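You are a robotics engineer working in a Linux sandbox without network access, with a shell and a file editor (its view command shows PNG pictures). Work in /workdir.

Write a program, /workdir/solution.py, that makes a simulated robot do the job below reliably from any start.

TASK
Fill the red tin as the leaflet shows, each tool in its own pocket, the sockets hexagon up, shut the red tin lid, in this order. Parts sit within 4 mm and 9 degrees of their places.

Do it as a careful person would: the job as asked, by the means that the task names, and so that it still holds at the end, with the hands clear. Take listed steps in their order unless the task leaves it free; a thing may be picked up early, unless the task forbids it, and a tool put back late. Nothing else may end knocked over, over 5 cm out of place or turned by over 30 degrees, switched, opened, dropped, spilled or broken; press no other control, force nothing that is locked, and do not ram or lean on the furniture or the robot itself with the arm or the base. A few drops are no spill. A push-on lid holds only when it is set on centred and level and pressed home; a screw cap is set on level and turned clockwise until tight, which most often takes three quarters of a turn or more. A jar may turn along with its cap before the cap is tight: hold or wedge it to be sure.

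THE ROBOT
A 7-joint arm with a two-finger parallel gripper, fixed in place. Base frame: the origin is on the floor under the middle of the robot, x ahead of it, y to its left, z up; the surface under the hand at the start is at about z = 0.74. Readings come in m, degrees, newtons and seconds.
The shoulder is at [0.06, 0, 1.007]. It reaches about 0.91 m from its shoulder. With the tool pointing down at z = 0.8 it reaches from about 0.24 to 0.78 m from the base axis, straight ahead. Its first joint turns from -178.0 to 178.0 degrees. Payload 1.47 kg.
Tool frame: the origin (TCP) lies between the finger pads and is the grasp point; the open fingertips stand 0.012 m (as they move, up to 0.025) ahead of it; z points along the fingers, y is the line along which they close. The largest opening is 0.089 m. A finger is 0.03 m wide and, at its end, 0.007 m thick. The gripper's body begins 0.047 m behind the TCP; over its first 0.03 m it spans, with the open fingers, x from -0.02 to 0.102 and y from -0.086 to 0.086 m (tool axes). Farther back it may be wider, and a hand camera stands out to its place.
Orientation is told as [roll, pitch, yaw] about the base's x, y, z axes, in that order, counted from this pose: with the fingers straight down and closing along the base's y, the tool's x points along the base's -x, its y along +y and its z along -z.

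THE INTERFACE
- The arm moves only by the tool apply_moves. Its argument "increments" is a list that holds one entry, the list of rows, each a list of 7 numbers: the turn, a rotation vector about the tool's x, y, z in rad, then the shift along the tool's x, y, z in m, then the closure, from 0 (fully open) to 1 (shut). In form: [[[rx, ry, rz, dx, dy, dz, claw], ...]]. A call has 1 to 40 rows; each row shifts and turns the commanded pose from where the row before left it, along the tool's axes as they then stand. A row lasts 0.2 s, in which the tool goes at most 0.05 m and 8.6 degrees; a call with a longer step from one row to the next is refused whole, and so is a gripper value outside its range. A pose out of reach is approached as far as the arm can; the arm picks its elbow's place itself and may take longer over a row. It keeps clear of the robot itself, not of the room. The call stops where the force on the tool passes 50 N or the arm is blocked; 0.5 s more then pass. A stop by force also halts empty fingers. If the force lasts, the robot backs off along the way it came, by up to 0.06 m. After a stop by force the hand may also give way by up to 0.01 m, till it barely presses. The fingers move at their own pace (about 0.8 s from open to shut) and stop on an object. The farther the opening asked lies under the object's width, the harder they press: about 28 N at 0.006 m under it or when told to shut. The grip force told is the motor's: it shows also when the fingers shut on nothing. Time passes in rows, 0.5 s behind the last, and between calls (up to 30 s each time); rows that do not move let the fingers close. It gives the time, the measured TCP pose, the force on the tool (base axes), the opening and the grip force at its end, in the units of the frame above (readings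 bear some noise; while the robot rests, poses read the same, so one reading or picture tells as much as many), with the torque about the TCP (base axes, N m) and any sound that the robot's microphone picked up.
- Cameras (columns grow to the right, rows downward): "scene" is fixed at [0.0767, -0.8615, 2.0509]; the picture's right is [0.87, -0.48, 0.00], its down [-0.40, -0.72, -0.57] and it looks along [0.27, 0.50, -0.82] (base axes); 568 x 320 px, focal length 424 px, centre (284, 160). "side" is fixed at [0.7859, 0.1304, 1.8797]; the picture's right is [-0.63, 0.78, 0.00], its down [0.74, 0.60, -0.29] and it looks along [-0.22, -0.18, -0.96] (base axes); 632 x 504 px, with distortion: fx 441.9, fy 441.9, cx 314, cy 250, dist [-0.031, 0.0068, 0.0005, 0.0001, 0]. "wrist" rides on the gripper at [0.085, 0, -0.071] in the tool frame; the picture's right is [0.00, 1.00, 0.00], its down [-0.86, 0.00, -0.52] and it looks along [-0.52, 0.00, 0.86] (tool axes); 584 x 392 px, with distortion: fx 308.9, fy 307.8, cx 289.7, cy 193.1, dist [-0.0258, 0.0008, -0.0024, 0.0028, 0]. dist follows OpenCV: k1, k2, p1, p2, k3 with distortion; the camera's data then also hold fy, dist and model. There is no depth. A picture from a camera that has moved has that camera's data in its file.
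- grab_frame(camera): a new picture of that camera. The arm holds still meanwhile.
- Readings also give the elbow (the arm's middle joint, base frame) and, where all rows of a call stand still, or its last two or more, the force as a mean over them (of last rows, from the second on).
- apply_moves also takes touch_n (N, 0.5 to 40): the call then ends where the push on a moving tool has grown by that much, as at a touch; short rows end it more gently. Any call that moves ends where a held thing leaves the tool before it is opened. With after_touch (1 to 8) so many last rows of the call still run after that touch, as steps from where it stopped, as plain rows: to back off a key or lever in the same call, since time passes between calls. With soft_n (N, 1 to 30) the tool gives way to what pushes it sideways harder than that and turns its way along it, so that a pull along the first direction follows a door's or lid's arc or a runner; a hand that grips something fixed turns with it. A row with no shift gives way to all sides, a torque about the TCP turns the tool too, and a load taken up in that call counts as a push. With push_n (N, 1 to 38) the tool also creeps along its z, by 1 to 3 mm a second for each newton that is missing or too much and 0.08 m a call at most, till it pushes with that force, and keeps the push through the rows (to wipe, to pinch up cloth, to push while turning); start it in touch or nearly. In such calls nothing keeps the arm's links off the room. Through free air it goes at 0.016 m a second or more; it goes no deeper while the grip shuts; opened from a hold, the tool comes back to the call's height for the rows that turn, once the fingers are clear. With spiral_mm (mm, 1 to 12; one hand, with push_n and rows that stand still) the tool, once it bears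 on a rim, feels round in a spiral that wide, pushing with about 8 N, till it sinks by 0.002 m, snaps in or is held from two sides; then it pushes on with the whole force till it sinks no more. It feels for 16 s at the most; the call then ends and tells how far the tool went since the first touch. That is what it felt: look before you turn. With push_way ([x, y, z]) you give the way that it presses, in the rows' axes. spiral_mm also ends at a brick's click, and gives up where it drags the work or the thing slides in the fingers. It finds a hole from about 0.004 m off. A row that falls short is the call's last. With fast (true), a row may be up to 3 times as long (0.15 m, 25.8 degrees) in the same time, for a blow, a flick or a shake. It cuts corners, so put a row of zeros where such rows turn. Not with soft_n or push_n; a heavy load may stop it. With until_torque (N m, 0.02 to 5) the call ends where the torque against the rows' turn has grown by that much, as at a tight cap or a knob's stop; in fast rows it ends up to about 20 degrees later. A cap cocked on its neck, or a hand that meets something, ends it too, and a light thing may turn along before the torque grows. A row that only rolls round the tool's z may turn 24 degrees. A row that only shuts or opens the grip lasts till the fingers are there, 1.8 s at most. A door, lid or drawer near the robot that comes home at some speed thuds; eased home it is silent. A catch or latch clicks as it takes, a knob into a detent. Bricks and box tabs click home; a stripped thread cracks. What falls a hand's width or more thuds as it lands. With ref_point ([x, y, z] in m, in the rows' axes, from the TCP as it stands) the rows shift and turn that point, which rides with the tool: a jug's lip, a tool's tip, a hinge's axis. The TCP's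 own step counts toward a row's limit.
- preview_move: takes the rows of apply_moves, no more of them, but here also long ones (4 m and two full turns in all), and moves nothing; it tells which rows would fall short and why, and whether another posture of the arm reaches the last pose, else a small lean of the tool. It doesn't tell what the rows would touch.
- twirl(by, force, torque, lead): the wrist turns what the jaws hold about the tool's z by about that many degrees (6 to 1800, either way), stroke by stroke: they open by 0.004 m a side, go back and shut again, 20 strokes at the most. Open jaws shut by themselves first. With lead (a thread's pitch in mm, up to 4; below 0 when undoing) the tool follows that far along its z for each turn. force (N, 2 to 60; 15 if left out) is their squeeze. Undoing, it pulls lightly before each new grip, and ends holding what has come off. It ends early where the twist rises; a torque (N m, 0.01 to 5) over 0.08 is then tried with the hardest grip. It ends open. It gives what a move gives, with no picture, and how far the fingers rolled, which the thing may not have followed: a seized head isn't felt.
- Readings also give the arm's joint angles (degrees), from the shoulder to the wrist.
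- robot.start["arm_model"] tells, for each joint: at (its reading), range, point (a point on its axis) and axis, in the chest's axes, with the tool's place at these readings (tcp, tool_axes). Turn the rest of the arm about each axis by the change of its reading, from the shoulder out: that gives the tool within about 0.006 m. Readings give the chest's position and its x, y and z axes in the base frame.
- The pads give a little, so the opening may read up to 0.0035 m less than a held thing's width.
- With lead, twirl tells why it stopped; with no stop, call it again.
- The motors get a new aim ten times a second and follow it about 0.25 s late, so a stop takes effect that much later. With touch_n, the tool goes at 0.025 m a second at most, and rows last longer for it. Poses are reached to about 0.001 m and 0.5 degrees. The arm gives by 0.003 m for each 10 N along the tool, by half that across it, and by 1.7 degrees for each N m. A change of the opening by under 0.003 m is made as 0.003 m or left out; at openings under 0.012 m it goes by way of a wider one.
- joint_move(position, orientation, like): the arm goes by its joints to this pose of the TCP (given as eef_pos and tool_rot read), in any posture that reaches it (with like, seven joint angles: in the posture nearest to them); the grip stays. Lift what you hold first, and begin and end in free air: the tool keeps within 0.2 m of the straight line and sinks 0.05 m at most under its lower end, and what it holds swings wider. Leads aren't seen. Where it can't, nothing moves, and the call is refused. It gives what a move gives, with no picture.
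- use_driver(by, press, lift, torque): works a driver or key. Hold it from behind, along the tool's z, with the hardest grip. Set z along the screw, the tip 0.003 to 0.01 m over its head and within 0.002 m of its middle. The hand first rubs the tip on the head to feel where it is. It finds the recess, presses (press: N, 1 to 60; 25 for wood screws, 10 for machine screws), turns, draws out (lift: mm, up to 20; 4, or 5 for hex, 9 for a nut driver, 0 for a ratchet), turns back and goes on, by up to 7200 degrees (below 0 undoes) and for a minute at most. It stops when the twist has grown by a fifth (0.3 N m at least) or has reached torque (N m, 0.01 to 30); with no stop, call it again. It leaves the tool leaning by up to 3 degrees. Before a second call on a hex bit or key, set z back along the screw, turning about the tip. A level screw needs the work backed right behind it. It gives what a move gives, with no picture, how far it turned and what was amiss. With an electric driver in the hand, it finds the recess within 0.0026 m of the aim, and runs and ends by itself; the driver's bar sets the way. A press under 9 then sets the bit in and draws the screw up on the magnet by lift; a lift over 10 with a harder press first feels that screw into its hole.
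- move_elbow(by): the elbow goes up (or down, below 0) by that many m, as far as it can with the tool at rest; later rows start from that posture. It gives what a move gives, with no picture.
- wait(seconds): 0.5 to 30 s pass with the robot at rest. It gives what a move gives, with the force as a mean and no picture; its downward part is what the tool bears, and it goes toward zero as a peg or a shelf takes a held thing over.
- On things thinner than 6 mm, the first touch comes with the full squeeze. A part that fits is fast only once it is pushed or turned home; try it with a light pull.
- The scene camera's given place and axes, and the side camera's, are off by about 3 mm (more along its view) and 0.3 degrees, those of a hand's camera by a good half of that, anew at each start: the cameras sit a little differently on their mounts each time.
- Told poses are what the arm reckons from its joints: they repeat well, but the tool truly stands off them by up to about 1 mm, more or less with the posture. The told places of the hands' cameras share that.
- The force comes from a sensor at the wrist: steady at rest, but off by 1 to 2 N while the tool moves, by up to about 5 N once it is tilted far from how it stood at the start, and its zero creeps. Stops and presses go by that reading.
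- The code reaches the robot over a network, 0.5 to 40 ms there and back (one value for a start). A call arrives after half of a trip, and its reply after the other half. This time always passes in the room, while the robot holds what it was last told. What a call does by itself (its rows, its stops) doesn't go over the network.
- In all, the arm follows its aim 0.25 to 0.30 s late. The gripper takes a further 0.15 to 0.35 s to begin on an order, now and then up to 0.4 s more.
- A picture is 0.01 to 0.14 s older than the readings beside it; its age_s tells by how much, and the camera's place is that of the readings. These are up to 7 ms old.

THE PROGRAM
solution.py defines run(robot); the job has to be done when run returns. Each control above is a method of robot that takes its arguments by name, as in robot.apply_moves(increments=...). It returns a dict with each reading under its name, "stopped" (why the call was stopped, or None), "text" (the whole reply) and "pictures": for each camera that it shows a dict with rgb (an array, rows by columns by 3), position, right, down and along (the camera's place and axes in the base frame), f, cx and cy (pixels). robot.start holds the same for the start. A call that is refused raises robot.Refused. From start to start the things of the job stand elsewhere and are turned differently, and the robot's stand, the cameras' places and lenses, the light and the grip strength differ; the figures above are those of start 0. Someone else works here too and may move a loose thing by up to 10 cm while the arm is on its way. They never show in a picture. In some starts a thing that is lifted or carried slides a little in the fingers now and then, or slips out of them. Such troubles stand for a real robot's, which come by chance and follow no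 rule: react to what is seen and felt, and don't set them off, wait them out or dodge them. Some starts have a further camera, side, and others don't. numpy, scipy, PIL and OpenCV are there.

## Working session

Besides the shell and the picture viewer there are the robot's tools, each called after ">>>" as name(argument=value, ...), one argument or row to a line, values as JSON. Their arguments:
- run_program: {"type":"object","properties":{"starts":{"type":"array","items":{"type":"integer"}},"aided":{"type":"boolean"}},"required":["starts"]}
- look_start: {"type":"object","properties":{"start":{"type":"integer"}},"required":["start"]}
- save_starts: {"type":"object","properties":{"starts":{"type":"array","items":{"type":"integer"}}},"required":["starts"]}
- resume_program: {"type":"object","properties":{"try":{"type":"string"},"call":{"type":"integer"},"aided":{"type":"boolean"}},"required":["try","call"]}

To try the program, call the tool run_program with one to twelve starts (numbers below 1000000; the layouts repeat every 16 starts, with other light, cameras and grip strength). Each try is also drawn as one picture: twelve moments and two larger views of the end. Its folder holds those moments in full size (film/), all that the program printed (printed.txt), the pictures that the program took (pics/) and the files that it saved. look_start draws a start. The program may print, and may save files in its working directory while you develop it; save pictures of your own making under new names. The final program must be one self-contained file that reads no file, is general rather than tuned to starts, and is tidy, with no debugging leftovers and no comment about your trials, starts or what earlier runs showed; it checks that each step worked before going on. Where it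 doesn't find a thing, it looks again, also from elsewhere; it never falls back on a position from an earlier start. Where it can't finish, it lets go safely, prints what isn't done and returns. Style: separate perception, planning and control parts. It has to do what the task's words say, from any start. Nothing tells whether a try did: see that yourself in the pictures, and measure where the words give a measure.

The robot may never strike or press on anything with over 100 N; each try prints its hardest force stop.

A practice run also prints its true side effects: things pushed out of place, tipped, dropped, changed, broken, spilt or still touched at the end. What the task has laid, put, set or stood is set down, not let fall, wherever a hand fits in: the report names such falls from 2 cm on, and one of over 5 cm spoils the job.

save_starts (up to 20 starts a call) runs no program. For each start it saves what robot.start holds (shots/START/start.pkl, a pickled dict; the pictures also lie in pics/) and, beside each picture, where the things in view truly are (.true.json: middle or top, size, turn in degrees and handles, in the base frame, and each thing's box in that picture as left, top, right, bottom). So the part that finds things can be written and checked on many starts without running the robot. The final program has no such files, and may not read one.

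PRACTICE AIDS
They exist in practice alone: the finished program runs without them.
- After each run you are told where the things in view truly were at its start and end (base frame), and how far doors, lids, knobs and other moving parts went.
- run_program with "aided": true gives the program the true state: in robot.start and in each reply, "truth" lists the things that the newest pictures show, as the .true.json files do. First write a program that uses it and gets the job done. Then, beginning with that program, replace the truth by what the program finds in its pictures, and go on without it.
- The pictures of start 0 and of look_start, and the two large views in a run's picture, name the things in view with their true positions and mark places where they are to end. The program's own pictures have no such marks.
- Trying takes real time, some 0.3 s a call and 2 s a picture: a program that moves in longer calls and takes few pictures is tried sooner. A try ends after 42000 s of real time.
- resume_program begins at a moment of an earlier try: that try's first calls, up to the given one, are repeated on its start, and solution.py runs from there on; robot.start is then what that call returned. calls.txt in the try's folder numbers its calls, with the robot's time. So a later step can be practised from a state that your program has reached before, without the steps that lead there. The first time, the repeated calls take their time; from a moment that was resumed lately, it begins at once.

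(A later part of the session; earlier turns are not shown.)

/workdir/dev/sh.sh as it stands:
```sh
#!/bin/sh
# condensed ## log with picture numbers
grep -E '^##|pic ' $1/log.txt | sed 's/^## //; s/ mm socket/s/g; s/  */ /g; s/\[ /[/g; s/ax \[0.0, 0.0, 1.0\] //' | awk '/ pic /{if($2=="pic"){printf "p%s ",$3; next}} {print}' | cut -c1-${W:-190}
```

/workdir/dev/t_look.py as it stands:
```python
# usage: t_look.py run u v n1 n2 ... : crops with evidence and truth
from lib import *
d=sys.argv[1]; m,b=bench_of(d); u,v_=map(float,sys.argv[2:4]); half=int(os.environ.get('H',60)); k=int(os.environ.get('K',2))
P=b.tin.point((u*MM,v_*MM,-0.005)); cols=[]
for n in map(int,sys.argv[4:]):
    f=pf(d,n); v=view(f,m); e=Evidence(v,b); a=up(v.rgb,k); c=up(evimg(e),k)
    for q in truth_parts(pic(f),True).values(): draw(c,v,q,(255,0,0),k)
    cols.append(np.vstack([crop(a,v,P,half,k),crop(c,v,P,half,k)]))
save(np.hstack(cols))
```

View /tmp/o.png

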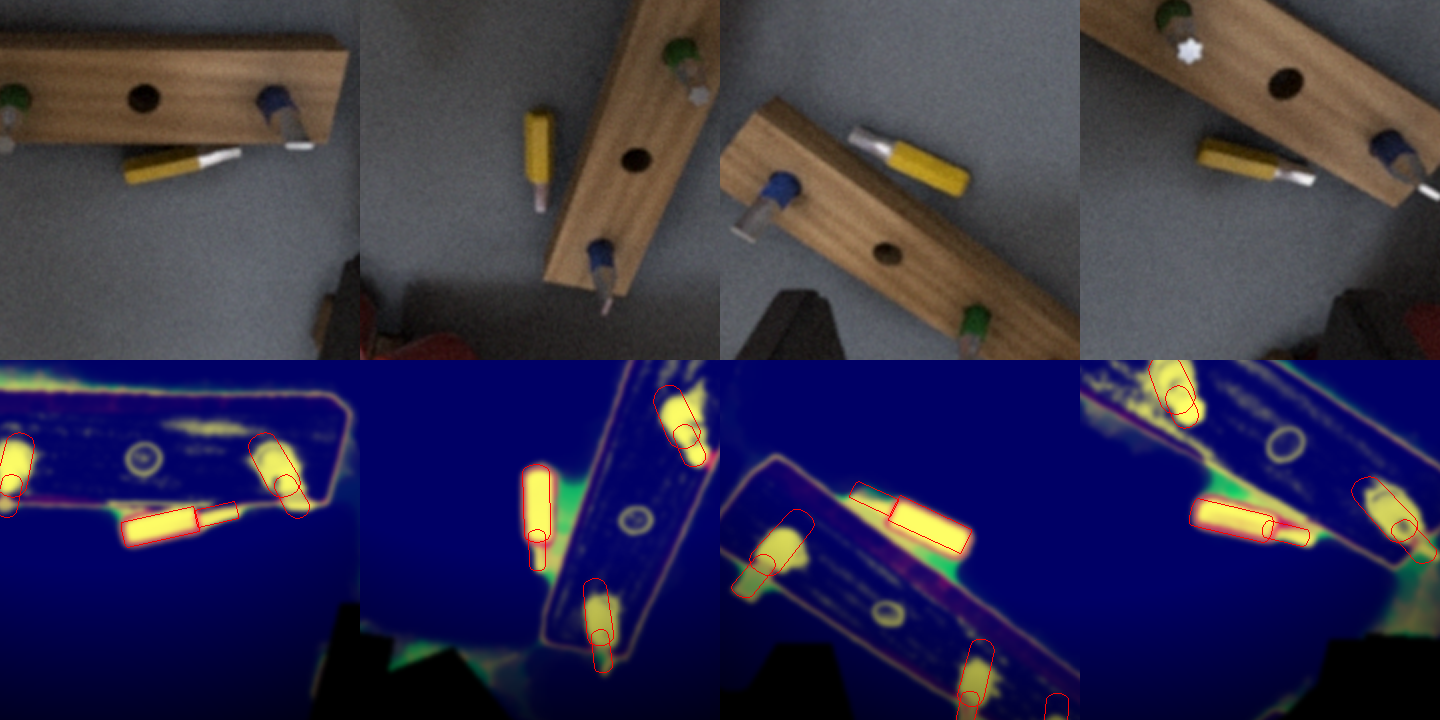

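```bash
cd /workdir && W=230 dev/sh.sh runs/021_start118 | awk '/SETBACK whitebit the arm/{f=1} f' | head -70; grep -n -i "force" runs/021_start118/calls.txt | grep -i -v touch | head
```

```text
SETBACK whitebit the arm fell short of its way (stopped in row 8: the held thing left the tool; the commanded pose is now the measured one) call 631 pic 172 ['travel', 'go', 'insert', 'carry_out']
p173 p174 p175 p176 p177 p178 p179 p180 p181 p182 p183 p184 p185 p186 survey 5 loose, 5 missing, rough: long exte[12 -295]; large rat[25 -199]; small rat[14 -252]; short ext[-151 -304]; red bit[114 219] (5s)
p187 p188 p189 p190 study 4 views red bit [114.8 219.2 -8.4] ax [0.9, -0.22, 0.38] | true white bit e [0.8 -0.6 -0.4] yaw 104.0 tilt 67 
plan_step VIA red bit pick [166. 16. -0.] place [90. -6. 0.] w 7.0 o 19.0 goal [30. 280. -13.8] 
p191 confirm red bit [114.8 219.2 -8.4] ax [0.9, -0.22, 0.38] | true white bit e [0.8 -0.6 -0.4] yaw 104.0 tilt 67 
SETBACK whitebit the fingers did not close on the tool as they should call 684 pic 191 ['pick_up', 'carry_out', 'put_away', '_put2']
p192 p193 p194 p195 study 4 views red bit [114.3 220.1 -8.9] ax [0.85, -0.38, 0.36] | true white bit e [0.4 -0.6 0.2] yaw 78.0 tilt 69 
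plan_step VIA red bit pick [156. 15. -5.] place [90. -6. 0.] w 7.0 o 19.0 goal [30. 280. -13.8] 
p196 confirm red bit [114.3 220.1 -8.9] ax [0.85, -0.38, 0.36] | true white bit e [0.4 -0.6 0.2] yaw 78.0 tilt 69 
SETBACK whitebit the fingers did not close on the tool as they should call 704 pic 196 ['pick_up', 'carry_out', 'put_away', '_put2']
p197 p198 p199 p200 study 4 views red bit [114.6 220.6 -9. ] ax [0.81, -0.46, 0.36] | true white bit e [0.7 -0.2 0.1] yaw 77.0 tilt 69 
plan_step VIA red bit pick [-29. -15. 5.] place [-90. 6. 0.] w 7.0 o 19.0 goal [30. 280. -13.8] 
p201 confirm red bit [114.6 220.6 -9. ] ax [0.81, -0.46, 0.36] | true white bit e [0.7 -0.2 0.1] yaw 77.0 tilt 69 
SETBACK whitebit the fingers did not close on the tool as they should call 726 pic 201 ['pick_up', 'carry_out', 'put_away', '_put2']
p202 p203 p204 p205 study 4 views red bit [112.4 220.9 -14. ] ax [0.71, -0.7, -0.04] | true white bit e [-0.5 0.2 0.1] yaw 44.0 tilt 90 
plan_step VIA red bit pick [-45. 2. -0.] place [-90. 0. 0.] w 7.0 o 19.0 goal [30. 280. -13.8] 
p206 confirm red bit [112.4 220.9 -14. ] ax [0.71, -0.7, -0.04] | true white bit e [-0.5 0.2 0.1] yaw 44.0 tilt 90 
SETBACK whitebit the fingers did not close on the tool as they should call 751 pic 206 ['pick_up', 'carry_out', 'put_away', '_put2']
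p207 p208 p209 p210 study 4 views red bit [113.5 222.5 -14. ] ax [0.66, -0.75, -0.03] | true white bit e [-0.5 -0.3 0. ] yaw 42.0 tilt 90 
p211 p212 p213 p214 p215 p216 p217 p218 p219 p220 p221 p222 p223 p224 survey 5 loose, 5 missing, rough: long exte[12 -295]; large rat[25 -199]; small rat[14 -252]; short ext[-151 -304] (5s)
p225 p226 p227 p228 study 4 views short extension [-151.8 -303.8 -21.7] ax [0.3, 0.95, 0.06] | true short extension e [-0. 0.5 0.3] yaw -107.0 tilt 4 
p229 p230 p231 p232 study 4 views long extension [11.8 -294.5 -5.5] ax [-1.0, 0.0, -0.01] | true long extension e [-0.5 -0.2 -1.4] yaw 0.0 tilt 7 
p233 p234 p235 p236 study 4 views small ratchet [14.3 -252.1 -5.2] ax [1.0, 0.0, 0.0] | true small ratchet e [0.1 0.2 -8.1] yaw 0.0 tilt 0 
p237 p238 p239 p240 study 4 views large ratchet [25.6 -199.6 -5.8] ax [1.0, 0.0, -0.01] | true large ratchet e [-0.6 0.7 -7.8] yaw 0.0 tilt 0 
p241 p242 p243 p244 p245 p246 p247 p248 p249 p250 p251 p252 p253 p254 survey 5 loose, 5 missing, rough: (5s)
p255 p256 p257 p258 p259 p260 p261 p262 p263 p264 p265 p266 p267 p268 survey 6 loose, 5 missing, rough: long exte[12 -295]; large rat[26 -198]; small rat[15 -251]; short ext[-152 -303]; red bit[102 148] (8s)
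p269 p270 p271 p272 p273 p274 p275 p276 p277 p278 p279 p280 p281 p282 survey 5 loose, 5 missing, rough: long exte[12 -295]; large rat[26 -198]; small rat[15 -251]; short ext[-152 -303] (5s)
p283 p284 p285 p286 study 4 views large ratchet [25.2 -199.7 -5.5] ax [1.0, 0.0, -0.0] | true large ratchet e [-0.9 0.6 -7.5] yaw 0.0 tilt 0 
plan_step SEAT large ratchet pick [-180. -0. 0.] place [90. 0. 0.] w 15.0 o 27.0 goal [14.1 43.1 -1. ] 
p287 confirm large ratchet [25.2 -199.7 -5.5] ax [1.0, 0.0, -0.0] | true large ratchet e [-0.9 0.6 -7.5] yaw 0.0 tilt 0 
p288 relocate_tin [0.8 0.6 -0.6] 
lower short 0.1 
p289 p290 in_its_seat checkseat large ratchet [14.1 43.1 -1. ] ax [-0.0, -1.0, 0.0] | true large ratchet e [-1. 0.4 -7. ] yaw -90.0 tilt 0 
p291 p292 p293 p294 study 4 views small ratchet [14.1 -251.9 -4.8] ax [1.0, 0.0, 0.01] | true small ratchet e [-0.1 0.4 -7.8] yaw 0.0 tilt 0 
plan_step SEAT small ratchet pick [-180. 0. 0.] place [-90. 0. 0.] w 12.0 o 24.0 goal [-20. 63.6 -1. ] 
p295 confirm small ratchet [14.1 -251.9 -4.8] ax [1.0, 0.0, 0.01] | true small ratchet e [-0.1 0.4 -7.8] yaw 0.0 tilt 0 
p296 relocate_tin [0.4 -0.5 0.2] 
lower short -0.0 
p297 p298 in_its_seat checkseat small ratchet [-20. 63.6 -1. ] ax [0.0, 1.0, 0.0] | true small ratchet e [-1.1 -0.1 -8. ] yaw 90.0 tilt 0 
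p299 p300 p301 p302 study 4 views long extension [11.9 -294.5 -5. ] ax [-1.0, -0.0, -0.01] | true long extension e [-0.3 -0.2 -0.9] yaw 0.0 tilt 7 
plan_step SEAT long extension pick [-180. 0. -0.] place [90. 0. 0.] w 11.2 o 23.2 goal [-51.9 59.8 -0.3] 
p303 confirm long extension [11.9 -294.5 -5. ] ax [-1.0, -0.0, -0.01] | true long extension e [-0.3 -0.2 -0.9] yaw 0.0 tilt 7 
p304 relocate_tin [0.6 0.2 -0.1] 
lower short -0.0 
p305 p306 in_its_seat checkseat long extension [-51.9 59.8 -0.3] ax [0.0, 1.0, 0.0] | true long extension e [-1.9 -0.9 -0.3] yaw -90.0 tilt 11 
p307 p308 p309 p310 study 4 views short extension [-151.8 -304. -21.7] ax [0.3, 0.95, 0.05] | true short extension e [-0.1 0.4 0.3] yaw -107.0 tilt 4 
plan_step SEAT short extension pick [73. -3. -0.] place [90. 0. 0.] w 11.2 o 23.2 goal [-51.9 -79.5 4.7] 
p311 confirm short extension [-151.8 -304. -21.7] ax [0.3, 0.95, 0.05] | true short extension e [-0.1 0.4 0.3] yaw -107.0 tilt 4 
p312 relocate_tin [0.5 0.4 -0.5] 
lower short -0.6 
p313 p314 in_its_seat checkseat short extension [-51.9 -79.5 -0.3] ax [0.0, 1.0, 0.0] | true blue bit e [-36. -2.2 -5.3] yaw -91.0 tilt 0 
p315 p316 in_its_seat checktin 14s [57.9 -15.6 3. ] | true 14s e [-0.2 -0.3 0. ] yaw 32.0 tilt 0 
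in_its_seat checktin 13s [57.9 -44.8 3. ] | true 13s e [-1.2 0.5 0. ] yaw -50.0 tilt 0 
in_its_seat checktin 12s [57.9 -72.8 3. ] | true 12s e [-0.2 0.4 0. ] yaw 178.0 tilt 0 
in_its_seat checktin 11s [57.9 -100. 3. ] | true 11s e [-0.2 0.2 0. ] yaw 72.0 tilt 0 
in_its_seat checktin 10s [57.9 -126.4 3. ] | true 10s e [-0.3 -0.1 0. ] yaw 83.0 tilt 0 
in_its_seat checktin red bit [16. -78. 5.] | true red bit e [-0.1 -0.7 0. ] yaw -103.0 tilt 0 
in_its_seat checktin yellow bit [16. -102. 5.] | true yellow bit e [-0.1 0.3 0. ] yaw -89.0 tilt 0 
in_its_seat checktin green bit [16. -126. 5.] | true green bit e [-0.2 0.3 0. ] yaw -90.0 tilt 0 
in_its_seat checktin blue bit [-16. -78. 5.] | true blue bit e [-0.1 -0.7 0. ] yaw -91.0 tilt 0 
in_its_seat checktin orange bit [-16. -102. 5.] | true orange bit e [-0.1 0.3 0. ] yaw -122.0 tilt 0 
p317 p318 in_its_seat NOTSEATED checkseat white bit [-16. -126. 5.] | true orange bit e [-0.2 -23.7 0. ] yaw -122.0 tilt 0 
in_its_seat checktin short extension [-51.9 -79.5 -0.3] ax [0.0, 1.0, 0.0] | true blue bit e [-36. -2.2 -5.3] yaw -91.0 tilt 0 
p319 p320 in_its_seat checktin 22s [57.9 119.7 3. ] | true 22s e [-0.1 -0. 0. ] yaw 50.0 tilt 0 
in_its_seat checktin 19s [57.9 81.9 3. ] | true 19s e [-0.1 -0.8 0. ] yaw -73.0 tilt 0 
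in_its_seat checktin 17s [57.9 47.2 3. ] | true 17s e [-0.2 -0.5 0. ] yaw -36.0 tilt 0 
in_its_seat checktin 15s [57.9 14.9 3. ] | true 15s e [-1.2 0.2 0. ] yaw -82.0 tilt 0 
in_its_seat checktin large ratchet [14.1 43.1 -1. ] ax [-0.0, -1.0, 0.0] | true large ratchet e [-1. 0.4 -7. ] yaw -90.0 tilt 0 
in_its_seat checktin small ratchet [-20. 63.6 -1. ] ax [0.0, 1.0, 0.0] | true small ratchet e [-1.1 -0.1 -8. ] yaw 90.0 tilt 0 
in_its_seat checktin long extension [-51.9 59.8 -0.3] ax [0.0, 1.0, 0.0] | true long extension e [-1.9 -0.9 -0.3] yaw -90.0 tilt 11 
```

```bash
cd /workdir && W=230 dev/sh.sh runs/021_start118 | tail -32 | head -26; sed -n '672,686p;695,705p;740,753p' runs/021_start118/calls.txt | cut -c1-260; ls runs/021_start118 | grep -v pkl
```

```text
plan_step SEAT white bit pick [-90. 0. 0.] place [-90. 0. 0.] w 6.8 o 18.8 goal [-16. -126. 5.] 
p358 confirm red bit [29.9 280.2 -2.3] | true white bit e [-0.1 -0.5 -0.3] yaw -30.0 tilt 0 
p359 relocate_tin [-0.2 -0.4 0. ] 
lower short -0.4 
p360 p361 in_its_seat checkseat white bit [-16. -126. 5.] | true white bit e [-0.2 -0.7 0. ] yaw -30.0 tilt 0 
p362 p363 in_its_seat checktin 14s [57.9 -15.6 3. ] | true 14s e [-0.2 -0.3 0. ] yaw 32.0 tilt 0 
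in_its_seat checktin 13s [57.9 -44.8 3. ] | true 13s e [-1.2 0.5 0. ] yaw -50.0 tilt 0 
in_its_seat checktin 12s [57.9 -72.8 3. ] | true 12s e [-0.2 0.4 0. ] yaw 178.0 tilt 0 
in_its_seat checktin 11s [57.9 -100. 3. ] | true 11s e [-0.2 0.2 0. ] yaw 72.0 tilt 0 
in_its_seat checktin 10s [57.9 -126.4 3. ] | true 10s e [-0.3 -0.1 0. ] yaw 83.0 tilt 0 
in_its_seat checktin red bit [16. -78. 5.] | true red bit e [-0.1 -0.7 0. ] yaw -103.0 tilt 0 
in_its_seat checktin yellow bit [16. -102. 5.] | true yellow bit e [-0.1 0.3 0. ] yaw -89.0 tilt 0 
in_its_seat checktin green bit [16. -126. 5.] | true green bit e [-0.2 0.3 0. ] yaw -90.0 tilt 0 
in_its_seat checktin blue bit [-16. -78. 5.] | true blue bit e [-0.1 -0.7 0. ] yaw -91.0 tilt 0 
in_its_seat checktin orange bit [-16. -102. 5.] | true orange bit e [-0.1 0.3 0. ] yaw -122.0 tilt 0 
in_its_seat checktin white bit [-16. -126. 5.] | true white bit e [-0.2 -0.7 0. ] yaw -30.0 tilt 0 
in_its_seat checktin short extension [-51.9 -79.5 -0.3] ax [0.0, 1.0, 0.0] | true short extension e [-1. -0.2 -0.3] yaw -90.0 tilt 11 
p364 p365 in_its_seat checktin 22s [57.9 119.7 3. ] | true 22s e [-0.1 -0. 0. ] yaw 50.0 tilt 0 
in_its_seat checktin 19s [57.9 81.9 3. ] | true 19s e [-0.1 -0.8 0. ] yaw -73.0 tilt 0 
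in_its_seat checktin 17s [57.9 47.2 3. ] | true 17s e [-0.2 -0.5 0. ] yaw -36.0 tilt 0 
in_its_seat checktin 15s [57.9 14.9 3. ] | true 15s e [-1.2 0.2 0. ] yaw -82.0 tilt 0 
in_its_seat checktin large ratchet [14.1 43.1 -1. ] ax [-0.0, -1.0, 0.0] | true large ratchet e [-1. 0.4 -7. ] yaw -90.0 tilt 0 
in_its_seat checktin small ratchet [-20. 63.6 -1. ] ax [0.0, 1.0, 0.0] | true small ratchet e [-1.1 -0.1 -8. ] yaw 90.0 tilt 0 
in_its_seat checktin long extension [-51.9 59.8 -0.3] ax [0.0, 1.0, 0.0] | true long extension e [-1.9 -0.9 -0.3] yaw -90.0 tilt 11 
p366 lid_angle 130.0 
swing_lid True 
672 1206.3 s apply_moves
673 1206.3 s grab_frame
674 1209.8 s apply_moves
675 1209.8 s grab_frame
676 1213.9 s apply_moves
677 1215.8 s apply_moves
678 1217.3 s apply_moves
679 1217.3 s grab_frame
680 1219.8 s apply_moves
681 1220.9 s apply_moves
682 1222.0 s apply_moves
683 1223.1 s apply_moves
684 1224.3 s apply_moves
685 1226.2 s apply_moves
686 1227.0 s apply_moves
695 1247.1 s grab_frame
696 1250.9 s apply_moves
697 1252.6 s apply_moves
698 1255.0 s apply_moves
699 1255.0 s grab_frame
700 1258.0 s apply_moves
701 1259.1 s apply_moves
702 1260.2 s apply_moves
703 1261.3 s apply_moves
704 1262.7 s apply_moves
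705 1264.6 s apply_moves
740 1333.5 s move_elbow
741 1337.1 s apply_moves
742 1338.9 s joint_move
743 1339.6 s apply_moves
744 1341.3 s apply_moves
745 1347.1 s apply_moves
746 1347.1 s grab_frame
747 1349.7 s apply_moves
748 1351.0 s apply_moves
749 1352.1 s apply_moves
750 1353.5 s apply_moves
751 1355.0 s apply_moves
752 1356.9 s apply_moves
753 1357.7 s apply_moves
cal.pickle
calls.txt
film
film.png
log.txt
pics
printed.txt
solution.py
```

```bash
cd /workdir && H=70 K=2 python3 dev/t_look.py runs/021_start118 114 220 187 188 189 190 191 206 207
```

```text
(no output)
```

View /tmp/o.png

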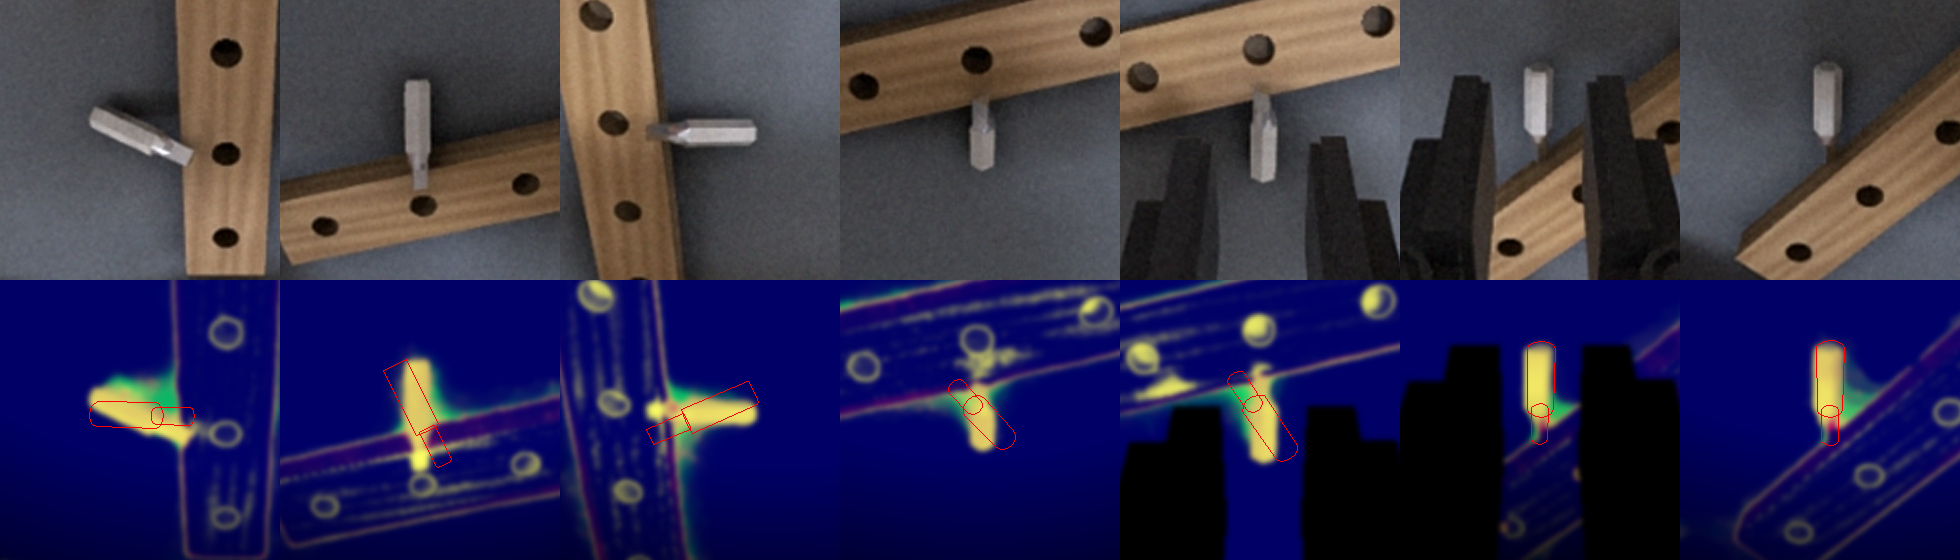

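```bash
cd /workdir && grep -v '^##' runs/021_start118/log.txt | awk '($1>=679&&$1<=686)||($1>=699&&$1<=705)||($1>=721&&$1<=727)||($1>=746&&$1<=753)' | cut -c1-250; grep -n -i "stopped in\|force" runs/021_start118/log.txt | grep -v -i "touch" | cut -c1-260 | head
```

```text
679 pic 191 whitebit_pickup
680 apply 8 {'touch_n': 3.0} t 1219.8 [0.6704, 0.1874, 0.7874] [0.0, 16.0, 166.4] F [0.5, -0.1, 0.0] w 0.0184 0.0 [33, 38, -16, 100, 2, 29, 34]  
681 apply 3 {'touch_n': 3.0} t 1220.9 [0.6702, 0.1874, 0.7873] [0.0, 16.0, 166.4] F [0.4, -0.3, -0.2] w 0.0184 0.0 [33, 38, -16, 100, 2, 29, 34] stopped in row 3: the force on the tool changed by as much as was aske {'stopped in row 3': "the force on
682 apply 3  t 1222.0 [0.67, 0.1875, 0.7883] [0.0, 16.0, 166.4] F [0.4, -0.1, -0.2] w 0.0188 0.0 [33, 38, -16, 100, 2, 29, 34]  
683 apply 1  t 1223.1 [0.6704, 0.1878, 0.7894] [-0.1, 16.0, 166.4] F [0.9, 0.2, 2.5] w 0.0 22.4 [33, 38, -16, 100, 2, 29, 34]  
684 apply 1  t 1224.3 [0.6704, 0.1876, 0.7882] [0.0, 16.0, 166.4] F [0.4, -0.4, -0.1] w 0.0188 0.1 [33, 38, -16, 100, 2, 29, 34]  
685 apply 7  t 1226.2 [0.6706, 0.1875, 0.8393] [-0.1, 16.0, 166.4] F [0.5, -0.3, 0.1] w 0.0188 0.1 [34, 33, -17, 100, 1, 35, 34]  
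686 apply 1  t 1227.0 [0.6705, 0.1875, 0.8391] [-0.1, 16.0, 166.4] F [0.5, -0.1, -0.1] w 0.0188 0.0 [34, 33, -17, 100, 1, 35, 34]  
699 pic 196 whitebit_pickup
700 apply 9 {'touch_n': 3.0} t 1258.0 [0.6751, 0.1833, 0.7882] [-5.1, 15.3, 156.0] F [0.8, -0.4, 0.2] w 0.0192 0.0 [26, 37, -9, 101, -2, 27, 44] stopped in row 9: the force on the tool changed by as much as was aske {'stopped in row 9': "the force on
701 apply 3 {'touch_n': 3.0} t 1259.1 [0.6748, 0.1834, 0.7881] [-5.1, 15.2, 156.0] F [0.3, -0.5, 0.1] w 0.0192 0.2 [26, 37, -9, 101, -2, 27, 44] stopped in row 3: the force on the tool changed by as much as was aske {'stopped in row 3': "the force on
702 apply 3  t 1260.2 [0.675, 0.1833, 0.7893] [-5.1, 15.3, 156.0] F [0.6, -0.4, -0.2] w 0.0192 0.1 [26, 37, -9, 101, -2, 28, 45]  
703 apply 1  t 1261.3 [0.675, 0.1838, 0.7908] [-5.2, 15.3, 156.0] F [0.0, 0.3, 3.1] w 0.0 21.6 [26, 37, -9, 101, -2, 28, 44]  
704 apply 1  t 1262.7 [0.6749, 0.1829, 0.789] [-5.2, 15.3, 156.0] F [0.8, 0.1, -0.1] w 0.0188 0.0 [26, 37, -9, 101, -2, 27, 44]  
705 apply 7  t 1264.6 [0.6745, 0.1836, 0.8389] [-5.2, 15.3, 156.0] F [0.8, -0.3, 0.0] w 0.0188 0.1 [26, 32, -10, 100, -3, 33, 44]  
721 pic 201 whitebit_pickup
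722 apply 9 {'touch_n': 3.0} t 1297.6 [0.6753, 0.1834, 0.7885] [4.7, -14.8, -28.5] F [0.3, -0.5, 0.9] w 0.0184 0.1 [-15, 46, 41, 96, -55, 43, -100]  
723 apply 3 {'touch_n': 3.0} t 1298.7 [0.6751, 0.1838, 0.7885] [4.7, -14.8, -28.5] F [0.7, -0.3, 0.2] w 0.0184 0.1 [-15, 46, 41, 96, -55, 43, -100] stopped in row 3: the force on the tool changed by as much as was aske {'stopped in row 3': "the force
724 apply 3  t 1299.9 [0.6748, 0.184, 0.7893] [4.7, -14.9, -28.5] F [0.8, -0.3, -0.1] w 0.0188 0.1 [-15, 46, 41, 96, -54, 43, -100]  
725 apply 1  t 1301.2 [0.6748, 0.1841, 0.7893] [4.7, -14.8, -28.5] F [0.6, 0.0, -0.1] w 0.0 22.7 [-15, 46, 41, 96, -54, 43, -100]  
726 apply 1  t 1302.5 [0.6749, 0.1841, 0.7893] [4.7, -14.9, -28.5] F [0.5, 0.0, 0.0] w 0.0188 0.1 [-15, 46, 41, 96, -54, 43, -100]  
727 apply 7  t 1304.5 [0.6746, 0.1842, 0.8392] [4.7, -14.9, -28.5] F [0.8, 0.2, -0.1] w 0.0188 0.1 [-17, 42, 44, 96, -50, 48, -103]  
746 pic 206 whitebit_pickup
747 apply 8 {'touch_n': 3.0} t 1349.7 [0.654, 0.2027, 0.7784] [0.0, 2.4, -44.7] F [0.2, -0.3, -0.2] w 0.0184 0.1 [12, 44, 8, 85, -4, 52, -115]  
748 apply 3 {'touch_n': 3.0} t 1351.0 [0.6541, 0.2029, 0.7778] [0.0, 2.4, -44.7] F [0.0, -0.5, 0.3] w 0.0188 0.1 [12, 44, 8, 85, -4, 52, -115] stopped in row 3: the force on the tool changed by as much as was aske {'stopped in row 3': "the force on t
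749 apply 3  t 1352.1 [0.6541, 0.2028, 0.7787] [0.1, 2.4, -44.7] F [0.3, -0.2, -0.2] w 0.0188 0.0 [12, 44, 8, 85, -4, 52, -115]  
750 apply 1  t 1353.5 [0.6558, 0.2038, 0.7828] [0.4, 2.1, -44.7] F [0.5, 0.1, 4.5] w 0.0 21.9 [12, 44, 8, 85, -4, 52, -115]  
751 apply 1  t 1355.0 [0.6557, 0.2037, 0.7829] [0.4, 2.1, -44.7] F [0.1, -0.4, -0.5] w 0.0188 0.1 [12, 44, 8, 85, -4, 52, -115]  
752 apply 7  t 1356.9 [0.6546, 0.203, 0.8352] [-0.2, 2.3, -44.7] F [-0.1, -0.5, -0.4] w 0.0188 0.1 [12, 40, 9, 83, -4, 59, -115]  
753 apply 1  t 1357.7 [0.6546, 0.203, 0.8351] [-0.2, 2.3, -44.7] F [0.0, -0.5, -0.4] w 0.0188 0.1 [12, 40, 9, 83, -4, 59, -115]  
492:417 apply 19  t 780.2 [0.5717, -0.11, 0.8321] [-0.4, 0.3, -90.0] F [0.8, -0.3, -0.4] w 0.0 21.5 [-13, 20, 1, 114, 0, 46, -102] stopped in row 17: the held thing left the tool; the commanded pose is {'stopped in row 17': 'the held thing left the tool; the c
493:## SETBACK redbit the arm fell short of its way (stopped in row 17: the held thing left the tool; the commanded pose is now the measured one) call 417 pic 123 ['travel', 'go', 'insert', 'carry_out']
752:631 apply 20  t 1144.7 [0.6377, 0.1207, 0.8372] [0.1, -0.3, -90.1] F [0.2, -0.7, -0.2] w 0.0 22.9 [-5, 33, 21, 96, -14, 54, -69] stopped in row 8: the held thing left the tool; the commanded pose is  {'stopped in row 8': 'the held thing left the tool; the 
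753:## SETBACK whitebit the arm fell short of its way (stopped in row 8: the held thing left the tool; the commanded pose is now the measured one) call 631 pic 172 ['travel', 'go', 'insert', 'carry_out']
1334:1139 apply 1  t 2028.9 [0.6568, 0.206, 0.7824] [-0.1, 0.0, -48.5] F [-1.6, -1.1, 1.3] w 0.0 22.5 [0, 47, 26, 84, -24, 54, -99] stopped in row 1: the force on the tool passed its limit at 50 N (the  {'stops so far': '1, the hardest at 50 N', 'stopped in ro
```

```bash
cd /workdir && W=230 dev/sh.sh runs/021_start118 | tail -52 | head -22
```

```text
in_its_seat checktin small ratchet [-20. 63.6 -1. ] ax [0.0, 1.0, 0.0] | true small ratchet e [-1.1 -0.1 -8. ] yaw 90.0 tilt 0 
in_its_seat checktin long extension [-51.9 59.8 -0.3] ax [0.0, 1.0, 0.0] | true long extension e [-1.9 -0.9 -0.3] yaw -90.0 tilt 11 
p321 p322 p323 p324 p325 p326 p327 p328 p329 p330 p331 p332 p333 p334 survey 1 loose, 1 missing, rough: red bit[114 222] (4s)
p335 p336 p337 p338 study 4 views red bit [113.5 222.6 -13.9] ax [0.67, -0.74, -0.0] | true white bit e [-0.4 -0.1 0.1] yaw 42.0 tilt 90 
plan_step VIA red bit pick [-48. 0. -0.] place [-90. 0. 0.] w 7.0 o 19.0 goal [30. 280. -13.8] 
p339 confirm red bit [113.5 222.6 -13.9] ax [0.67, -0.74, -0.0] | true white bit e [-0.4 -0.1 0.1] yaw 42.0 tilt 90 
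SETBACK whitebit the fingers did not close on the tool as they should call 1140 pic 339 ['pick_up', 'carry_out', 'put_away', '_put2']
p340 p341 p342 p343 study 4 views red bit [114.6 223.6 -14.1] ax [0.51, -0.86, -0.01] | true white bit e [-0.3 -0.1 -0. ] yaw 30.0 tilt 90 
plan_step VIA red bit pick [-174. -0. -1.] place [180. 0. 0.] w 30.0 o 48.0 goal [30. 280. -13.8] 
p344 confirm red bit [114.6 223.6 -14.1] ax [0.51, -0.86, -0.01] | true white bit e [-0.3 -0.1 -0. ] yaw 30.0 tilt 90 
SETBACK whitebit the fingers did not close on the tool as they should call 1163 pic 344 ['pick_up', 'carry_out', 'put_away', '_put2']
p345 p346 p347 p348 study 4 views red bit [108.8 222.9 -14. ] ax [0.99, 0.1, 0.01] | true white bit e [-0.2 0.2 0. ] yaw 95.0 tilt 90 
plan_step VIA red bit pick [-174. 0. 0.] place [90. -0. 0.] w 7.0 o 19.0 goal [30. 280. -13.8] 
p349 confirm red bit [108.8 222.9 -14. ] ax [0.99, 0.1, 0.01] | true white bit e [-0.2 0.2 0. ] yaw 95.0 tilt 90 
lower short 1.0 
p350 p351 p352 p353 study 4 views red bit [30.5 279.6 -14. ] ax [0.01, -1.0, 0.01] | true white bit e [-0.5 -0.1 0. ] yaw 0.0 tilt 90 
plan_step VIA red bit pick [-90. 60. 0.] place [-90. -30. 0.] w 6.8 o 18.8 goal [30. 280. -2.3] 
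p354 confirm red bit [30.5 279.6 -14. ] ax [0.01, -1.0, 0.01] | true white bit e [-0.5 -0.1 0. ] yaw 0.0 tilt 90 
lower short -0.0 
p355 p356 p357 study 3 views red bit [29.9 280.2 -2.3] | true white bit e [-0.1 -0.5 -0.3] yaw -30.0 tilt 0 
plan_step SEAT white bit pick [-90. 0. 0.] place [-90. 0. 0.] w 6.8 o 18.8 goal [-16. -126. 5.] 
p358 confirm red bit [29.9 280.2 -2.3] | true white bit e [-0.1 -0.5 -0.3] yaw -30.0 tilt 0 
```

```bash
cd /workdir && grep -v '^##' runs/021_start118/log.txt | awk '($1>=1135&&$1<=1140)||($1>=1158&&$1<=1163)||($1>=1179&&$1<=1190)' | cut -c1-170; grep -A7 "pic 354" runs/021_start118/log.txt | cut -c1-170; for d in runs/01[789]* runs/02*; do grep -h -A9 -E "^## plan_step VIA [a-z]* bit" $d/log.txt | grep -E "plan_step|apply 1 " | cut -c1-140; done | head -60
```

```text
1135 pic 339 whitebit_pickup
1136 apply 8 {'touch_n': 3.0} t 2025.3 [0.6554, 0.2051, 0.7774] [-0.1, 0.0, -48.5] F [-0.9, -1.1, 0.1] w 0.0188 0.0 [-1, 47, 26, 85, -24, 53, -99]  
1137 apply 3 {'touch_n': 3.0} t 2026.4 [0.6556, 0.2053, 0.777] [0.0, 0.0, -48.5] F [-1.0, -1.2, 0.2] w 0.0188 0.0 [-1, 47, 26, 85, -24, 53, -99] stopped in row 3: the for
1138 apply 3  t 2027.5 [0.6553, 0.2053, 0.7782] [0.0, 0.0, -48.5] F [-1.2, -0.9, 0.0] w 0.0188 0.0 [-1, 47, 26, 85, -24, 54, -99]  
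1139 apply 1  t 2028.9 [0.6568, 0.206, 0.7824] [-0.1, 0.0, -48.5] F [-1.6, -1.1, 1.3] w 0.0 22.5 [0, 47, 26, 84, -24, 54, -99] stopped in row 1: the force on the tool pas
1140 apply 1  t 2030.0 [0.6569, 0.2058, 0.7819] [-0.1, 0.0, -48.5] F [-1.0, -0.9, -0.2] w 0.0188 0.0 [0, 47, 26, 84, -24, 54, -99]  {'stops so far': '1, the hardest at 50
1158 pic 344 whitebit_pickup
1159 apply 9 {'touch_n': 3.0} t 2069.3 [0.6572, 0.1905, 0.7773] [-0.5, -0.1, -174.6] F [-0.9, -0.9, -0.3] w 0.0488 0.0 [8, 44, 13, 87, -11, 51, 18]  {'stops so far': '1, 
1160 apply 3 {'touch_n': 3.0} t 2070.8 [0.6574, 0.1905, 0.7753] [-0.5, -0.1, -174.6] F [-1.1, -1.1, 0.4] w 0.0488 0.1 [8, 44, 13, 87, -11, 50, 18] stopped in row 3: the f
1161 apply 3  t 2071.9 [0.6574, 0.1907, 0.7761] [-0.6, -0.1, -174.6] F [-1.0, -0.8, 0.0] w 0.0488 0.1 [8, 44, 13, 87, -11, 50, 18]  {'stops so far': '1, the hardest at 50
1162 apply 1  t 2073.4 [0.6568, 0.191, 0.7776] [-0.6, 0.0, -174.6] F [-1.0, 0.3, 1.7] w 0.0068 27.5 [8, 44, 13, 87, -11, 50, 18]  {'stops so far': '1, the hardest at 50 N
1163 apply 1  t 2074.8 [0.6565, 0.1909, 0.7762] [-0.6, 0.0, -174.6] F [-0.8, -0.9, -0.2] w 0.048 0.1 [8, 44, 13, 87, -11, 50, 18]  {'stops so far': '1, the hardest at 50 
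1179 apply 9  t 2107.4 [0.6495, 0.1903, 0.81] [0.0, 0.0, -174.4] F [-1.2, -1.0, 0.2] w 0.0192 0.1 [16, 39, 3, 89, -2, 53, 14]  {'stops so far': '1, the hardest at 50 N'}
1180 pic 349 whitebit_pickup
1181 apply 9 {'touch_n': 3.0} t 2110.0 [0.6495, 0.1897, 0.7775] [0.0, 0.0, -174.4] F [-0.8, -0.8, 0.0] w 0.0192 0.0 [16, 42, 3, 89, -3, 49, 14]  {'stops so far': '1, the 
1182 apply 3 {'touch_n': 3.0} t 2111.2 [0.6495, 0.1897, 0.7772] [0.0, 0.0, -174.4] F [-1.2, -1.2, 0.3] w 0.0192 0.1 [16, 42, 3, 89, -3, 49, 14] stopped in row 3: the forc
1183 apply 3  t 2112.3 [0.6496, 0.1898, 0.7782] [0.0, 0.0, -174.4] F [-1.0, -1.2, -0.2] w 0.0192 0.0 [16, 42, 3, 89, -3, 49, 14]  {'stops so far': '1, the hardest at 50 N
1184 apply 1  t 2113.7 [0.6496, 0.1899, 0.779] [0.0, 0.1, -174.4] F [-0.4, -0.4, 2.4] w 0.0064 27.5 [16, 42, 3, 89, -2, 49, 14]  {'stops so far': '1, the hardest at 50 N'
1185 apply 5  t 2115.2 [0.6497, 0.1899, 0.8082] [0.0, 0.0, -174.4] F [-0.6, -1.1, -0.2] w 0.0064 27.2 [16, 39, 3, 89, -2, 52, 14]  {'stops so far': '1, the hardest at 50 
1186 apply 20  t 2119.7 [0.5847, 0.2619, 0.7977] [-0.1, 0.1, 90.2] F [-0.9, -1.0, -0.2] w 0.0064 27.8 [38, 35, -13, 99, 10, 48, 110]  {'stops so far': '1, the hardest at 
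1187 apply 4  t 2121.1 [0.5851, 0.262, 0.786] [-0.1, 0.1, 90.2] F [-0.8, -1.1, 0.0] w 0.0064 26.9 [38, 36, -13, 99, 10, 46, 110]  {'stops so far': '1, the hardest at 50 N
1188 apply 7 {'touch_n': 3.0} t 2122.9 [0.5851, 0.2621, 0.7791] [-0.1, 0.1, 90.2] F [-0.6, -0.9, 0.1] w 0.0064 26.9 [37, 37, -13, 99, 10, 46, 110] stopped in row 7: the f
1189 apply 1  t 2123.8 [0.585, 0.2621, 0.7791] [-0.1, 0.1, 90.2] F [-0.8, -1.1, -0.3] w 0.01 0.0 [38, 37, -13, 99, 10, 46, 110]  {'stops so far': '1, the hardest at 50 N'
1190 apply 5  t 2125.4 [0.5844, 0.2622, 0.8142] [-0.1, 0.1, 90.2] F [-0.9, -1.0, -0.1] w 0.01 0.1 [38, 33, -13, 98, 9, 50, 110]  {'stops so far': '1, the hardest at 50 N'
1206 pic 354 whitebit_pickup
## confirm red bit [ 30.5 279.6 -14. ] ax [0.01, -1.0, 0.01] | true white bit e [-0.5 -0.1  0. ] yaw 0.0 tilt 90  
1207 apply 9 {'touch_n': 3.0} t 2156.6 [0.5857, 0.2326, 0.7783] [0.3, 59.4, -89.2] F [0.2, -1.8, 1.0] w 0.0192 0.0 [-34, 53, 48, 110, 40, 37, -126]  {'stops so far': '1, 
1208 apply 3 {'touch_n': 3.0} t 2157.6 [0.5856, 0.2325, 0.7778] [0.2, 59.4, -89.3] F [0.1, -2.0, 1.6] w 0.0192 0.1 [-34, 53, 48, 110, 40, 37, -126] stopped in row 2: the 
1209 apply 3  t 2158.7 [0.5857, 0.2328, 0.7787] [0.3, 59.4, -89.2] F [0.1, -1.8, 1.4] w 0.0192 0.1 [-35, 53, 48, 110, 40, 37, -126]  {'stops so far': '1, the hardest at 5
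1210 apply 1  t 2159.8 [0.5857, 0.2328, 0.7786] [0.3, 59.4, -89.2] F [0.3, -1.9, 1.0] w 0.0072 28.4 [-35, 53, 48, 110, 40, 37, -126]  {'stops so far': '1, the hardest at 
1211 apply 5  t 2161.4 [0.5851, 0.2325, 0.8089] [0.3, 59.4, -89.2] F [0.4, -1.7, 1.2] w 0.0072 28.2 [-36, 49, 50, 111, 41, 38, -123]  {'stops so far': '1, the hardest at 
1212 apply 19  t 2165.7 [0.5853, 0.2716, 0.8026] [0.1, -30.2, -90.1] F [-0.7, -0.9, -0.2] w 0.0072 28.3 [32, 49, 7, 73, -29, 80, -42]  {'stops so far': '1, the hardest at
## plan_step VIA red bit pick [-149.   -0.    0.] place [90.  0.  0.] w 7.0 o 19.0 goal [ 10.  220.  -13.8] 
828 apply 1  t 1467.2 [0.6569, 0.1311, 0.8214] [0.1, 0.2, 45.1] F [0.2, -0.3, 0.4] w 0.089 0.1 [28, 38, -20, 90, 15, 55, 138]  
829 apply 1  t 1468.8 [0.6569, 0.1311, 0.8214] [0.1, 0.2, 45.1] F [0.1, -0.3, 0.4] w 0.0192 0.0 [28, 38, -20, 90, 15, 55, 138]  
833 apply 1  t 1478.4 [0.6731, 0.116, 0.7773] [0.2, 0.0, -149.0] F [0.4, -0.1, 0.5] w 0.007 27.3 [3, 43, 10, 88, -9, 50, -15]  
## plan_step VIA red bit pick [90. 60. -0.] place [ 90. -30.   0.] w 6.8 o 18.8 goal [ 10.  220.   -2.3] 
851 apply 1  t 1515.1 [0.6159, 0.1352, 0.822] [0.3, -0.1, 90.4] F [0.3, -0.2, 0.4] w 0.089 0.1 [33, 31, -22, 102, 15, 50, 94]  
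852 apply 1  t 1516.9 [0.6159, 0.1352, 0.822] [0.3, -0.1, 90.4] F [0.5, -0.2, 0.4] w 0.0192 0.1 [33, 31, -22, 102, 15, 50, 94]  
856 apply 1  t 1524.3 [0.6161, 0.1534, 0.7782] [0.6, 59.8, 90.4] F [0.3, 0.1, -0.1] w 0.007 27.6 [53, 69, -36, 65, -17, 86, 125]  
## plan_step VIA red bit pick [171.   0.   0.] place [90.  0.  0.] w 7.0 o 19.0 goal [ 10.  220.  -13.8] 
945 apply 1  t 1671.7 [0.6946, 0.1483, 0.8214] [-0.4, 0.1, -164.9] F [-0.1, -0.1, 0.2] w 0.089 0.0 [18, 45, -7, 77, 6, 59, -6]  
946 apply 1  t 1673.7 [0.6945, 0.1483, 0.8214] [-0.4, 0.1, -164.9] F [0.1, -0.3, 0.0] w 0.0189 0.1 [18, 45, -7, 77, 6, 59, -6]  
950 apply 1  t 1679.3 [0.695, 0.1208, 0.7774] [-0.1, 0.4, 170.8] F [0.3, -1.0, 2.2] w 0.007 28.2 [20, 48, -13, 80, 12, 53, 13]  
## plan_step VIA red bit pick [91. 60.  0.] place [ 90. -30.   0.] w 6.8 o 18.8 goal [ 10.  220.   -2.3] 
968 apply 1  t 1714.4 [0.6159, 0.1343, 0.8208] [-0.1, 0.1, 90.0] F [0.1, -0.3, 0.3] w 0.089 0.0 [28, 30, -17, 102, 11, 49, 96]  
969 apply 1  t 1715.9 [0.6158, 0.1342, 0.8209] [-0.1, 0.1, 90.0] F [-0.3, -0.1, 0.3] w 0.0192 0.1 [28, 30, -17, 102, 11, 49, 96]  
973 apply 1  t 1723.2 [0.6153, 0.1548, 0.7775] [-0.4, 60.2, 90.0] F [0.3, 0.1, 0.8] w 0.007 27.9 [52, 68, -32, 65, -21, 86, 127]  
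## plan_step VIA red bit pick [-150.   -0.    0.] place [90.  0.  0.] w 7.0 o 19.0 goal [ 70.  220.  -13.8] 
1033 apply 1  t 1849.0 [0.6553, 0.1374, 0.8274] [-0.1, -0.2, 164.8] F [0.7, 0.9, 0.6] w 0.0192 0.2 [16, 36, -4, 90, 3, 54, 26]  
1037 apply 1  t 1855.8 [0.6453, 0.1358, 0.7777] [0.1, -0.2, -149.8] F [0.5, 0.8, 0.5] w 0.0072 27.5 [10, 38, 4, 95, -4, 47, -15]  
## plan_step VIA red bit pick [90. 60. -0.] place [ 60. -30.   0.] w 6.8 o 18.8 goal [ 70.  220.   -2.3] 
1056 apply 1  t 1893.8 [0.6254, 0.1334, 0.8216] [0.3, 0.0, 90.0] F [0.8, 1.0, 0.5] w 0.0884 0.0 [33, 33, -23, 99, 16, 51, 93]  
1057 apply 1  t 1895.9 [0.6254, 0.1334, 0.8217] [0.3, 0.0, 90.0] F [0.6, 1.0, 0.3] w 0.0184 0.1 [33, 33, -23, 99, 16, 51, 93]  
1061 apply 1  t 1903.1 [0.6254, 0.1528, 0.7786] [-0.2, 59.6, 89.5] F [0.6, 1.0, 0.4] w 0.0072 27.4 [53, 71, -37, 61, -15, 87, 123]  
## plan_step VIA red bit pick [154.  -6.   0.] place [90. -6.  0.] w 7.0 o 19.0 goal [ 50.  300.  -13.8] 
1503 apply 1  t 2655.9 [0.7035, 0.2071, 0.8349] [0.1, -0.1, 150.2] F [0.5, 0.6, 0.5] w 0.0888 0.1 [21, 50, -5, 65, 4, 65, 46]  
1504 apply 1  t 2657.4 [0.7035, 0.2071, 0.8349] [0.1, -0.1, 150.2] F [0.3, 0.4, 0.2] w 0.0192 0.1 [21, 50, -5, 65, 4, 65, 46]  
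1508 apply 1  t 2662.7 [0.7089, 0.2002, 0.7932] [0.1, -6.0, 153.7] F [0.6, 0.1, 3.7] w 0.0 21.7 [17, 59, -3, 55, 7, 71, 40]  
1509 apply 1  t 2663.8 [0.7078, 0.201, 0.7912] [0.1, -6.0, 153.7] F [0.4, 0.4, 0.3] w 0.0188 0.0 [17, 59, -3, 56, 7, 70, 40]  
## plan_step VIA red bit pick [152.  -6.   0.] place [90. -6.  0.] w 7.0 o 13.0 goal [ 50.  300.  -13.8] 
1523 apply 1  t 2692.3 [0.7057, 0.2162, 0.834] [-0.1, 0.0, 165.0] F [0.6, 0.4, 0.0] w 0.0888 0.0 [22, 51, -5, 63, 5, 66, 31]  
1524 apply 1  t 2694.1 [0.7057, 0.2162, 0.834] [-0.1, 0.0, 165.0] F [0.8, 0.2, 0.1] w 0.0128 0.1 [22, 51, -5, 63, 5, 66, 31]  
1528 apply 1  t 2699.5 [0.7065, 0.1968, 0.7933] [-0.1, -5.8, 152.5] F [0.9, 0.5, 2.6] w 0.0 22.1 [18, 58, -5, 58, 9, 69, 39]  
1529 apply 1  t 2700.7 [0.7063, 0.1969, 0.791] [-0.1, -6.3, 152.5] F [0.4, 0.5, 0.1] w 0.0128 0.1 [18, 58, -5, 57, 9, 70, 39]  
## plan_step VIA red bit pick [162.  -6.  -0.] place [90. -6.  0.] w 7.0 o 16.0 goal [ 50.  300.  -13.8] 
1543 apply 1  t 2724.6 [0.6988, 0.2215, 0.8339] [0.1, 0.2, 180.0] F [0.4, 0.3, 0.3] w 0.0888 0.1 [9, 51, 18, 65, -15, 66, 26]  
1544 apply 1  t 2726.1 [0.6988, 0.2215, 0.8339] [0.1, 0.2, 180.0] F [0.5, 0.4, 0.4] w 0.016 0.1 [9, 51, 18, 65, -15, 66, 26]  
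1548 apply 1  t 2731.8 [0.7058, 0.1944, 0.7931] [0.1, -5.6, 161.9] F [1.2, 1.0, 3.3] w 0.0 21.7 [8, 58, 15, 57, -10, 70, 38]  
1549 apply 1  t 2733.0 [0.7051, 0.1932, 0.7909] [0.0, -6.1, 161.9] F [0.2, 0.5, 0.4] w 0.016 0.1 [8, 59, 15, 57, -10, 70, 38]  
## plan_step VIA red bit pick [168.  -6.  -0.] place [90. -6.  0.] w 7.0 o 16.0 goal [ 50.  300.  -13.8] 
1561 apply 1  t 2755.7 [0.6951, 0.2072, 0.8339] [0.0, 0.0, -150.0] F [0.4, 0.6, 0.6] w 0.0884 0.0 [4, 50, 23, 69, -19, 65, -2]  
1562 apply 1  t 2757.6 [0.6951, 0.2072, 0.8339] [0.0, 0.0, -150.0] F [0.1, 0.6, 0.5] w 0.0164 0.0 [4, 50, 23, 69, -19, 65, -2]  
1566 apply 1  t 2763.9 [0.704, 0.1902, 0.7931] [0.0, -5.9, 167.6] F [0.6, 1.1, 3.9] w 0.0 20.4 [8, 58, 15, 57, -10, 71, 32]  
1567 apply 1  t 2765.3 [0.7036, 0.1894, 0.7905] [0.0, -5.9, 167.6] F [0.2, 0.6, 0.7] w 0.016 0.0 [8, 58, 15, 58, -10, 70, 32]  
## plan_step VIA red bit pick [142. -11.  -5.] place [90. 60.  0.] w 6.8 o 18.8 goal [-10.  220.  -13.8] 
461 apply 1  t 848.1 [0.5549, -0.0696, 0.8512] [0.0, -0.2, 74.7] F [0.5, -0.1, -0.5] w 0.0888 0.1 [8, 15, -17, 120, 6, 46, 93]  
462 apply 1  t 849.9 [0.5549, -0.0696, 0.8512] [0.0, -0.2, 74.7] F [0.4, -0.2, -0.6] w 0.0188 0.0 [8, 15, -17, 120, 6, 46, 93]  
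466 apply 1  t 857.0 [0.5587, -0.0749, 0.7989] [-5.1, -10.7, 141.6] F [0.4, -0.5, -0.3] w 0.0072 28.1 [-7, 25, -5, 112, 15, 51, 17]  
## plan_step VIA red bit pick [90. 60.  0.] place [ 90. -30.   0.] w 6.8 o 18.8 goal [-10.  220.   -2.3] 
484 apply 1  t 898.8 [0.5458, 0.1846, 0.8228] [0.0, -0.1, 90.0] F [0.2, -0.5, -0.6] w 0.0888 0.0 [43, 22, -24, 116, 13, 44, 102]  
485 apply 1  t 900.3 [0.5458, 0.1846, 0.8228] [0.0, -0.1, 90.0] F [0.1, -0.5, -0.5] w 0.0192 0.1 [43, 22, -24, 116, 13, 44, 102]  
491 apply 1  t 909.5 [0.544, 0.2109, 0.7786] [-0.1, 60.2, 89.6] F [1.8, -0.5, 0.0] w 0.0072 27.7 [63, 64, -34, 72, -15, 89, 131]  
## plan_step VIA red bit pick [166.  16.  -0.] place [90. -6.  0.] w 7.0 o 19.0 goal [ 30.  280.  -13.8] 
676 apply 1  t 1213.9 [0.6743, 0.1889, 0.8284] [-0.2, -0.2, 165.3] F [0.1, -0.8, -0.7] w 0.0888 0.0 [25, 42, -11, 80, 9, 59, 27]  
677 apply 1  t 1215.8 [0.6743, 0.1889, 0.8284] [-0.2, -0.2, 165.3] F [0.3, -0.4, -1.1] w 0.0188 0.2 [25, 42, -11, 80, 9, 59, 27]  
683 apply 1  t 1223.1 [0.6704, 0.1878, 0.7894] [-0.1, 16.0, 166.4] F [0.9, 0.2, 2.5] w 0.0 22.4 [33, 38, -16, 100, 2, 29, 34]  
## plan_step VIA red bit pick [156.  15.  -5.] place [90. -6.  0.] w 7.0 o 19.0 goal [ 30.  280.  -13.8] 
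696 apply 1  t 1250.9 [0.6734, 0.1964, 0.8277] [0.1, 0.4, 179.7] F [0.5, -0.5, -0.6] w 0.0888 0.0 [18, 42, 0, 80, 0, 58, 18]  
697 apply 1  t 1252.6 [0.6734, 0.1964, 0.8277] [0.1, 0.4, 179.7] F [0.5, -0.6, -0.7] w 0.0192 0.0 [18, 42, 0, 80, 0, 58, 18]  
703 apply 1  t 1261.3 [0.675, 0.1838, 0.7908] [-5.2, 15.3, 156.0] F [0.0, 0.3, 3.1] w 0.0 21.6 [26, 37, -9, 101, -2, 28, 44]  
## plan_step VIA red bit pick [-29. -15.   5.] place [-90.   6.   0.] w 7.0 o 19.0 goal [ 30.  280.  -13.8] 
```

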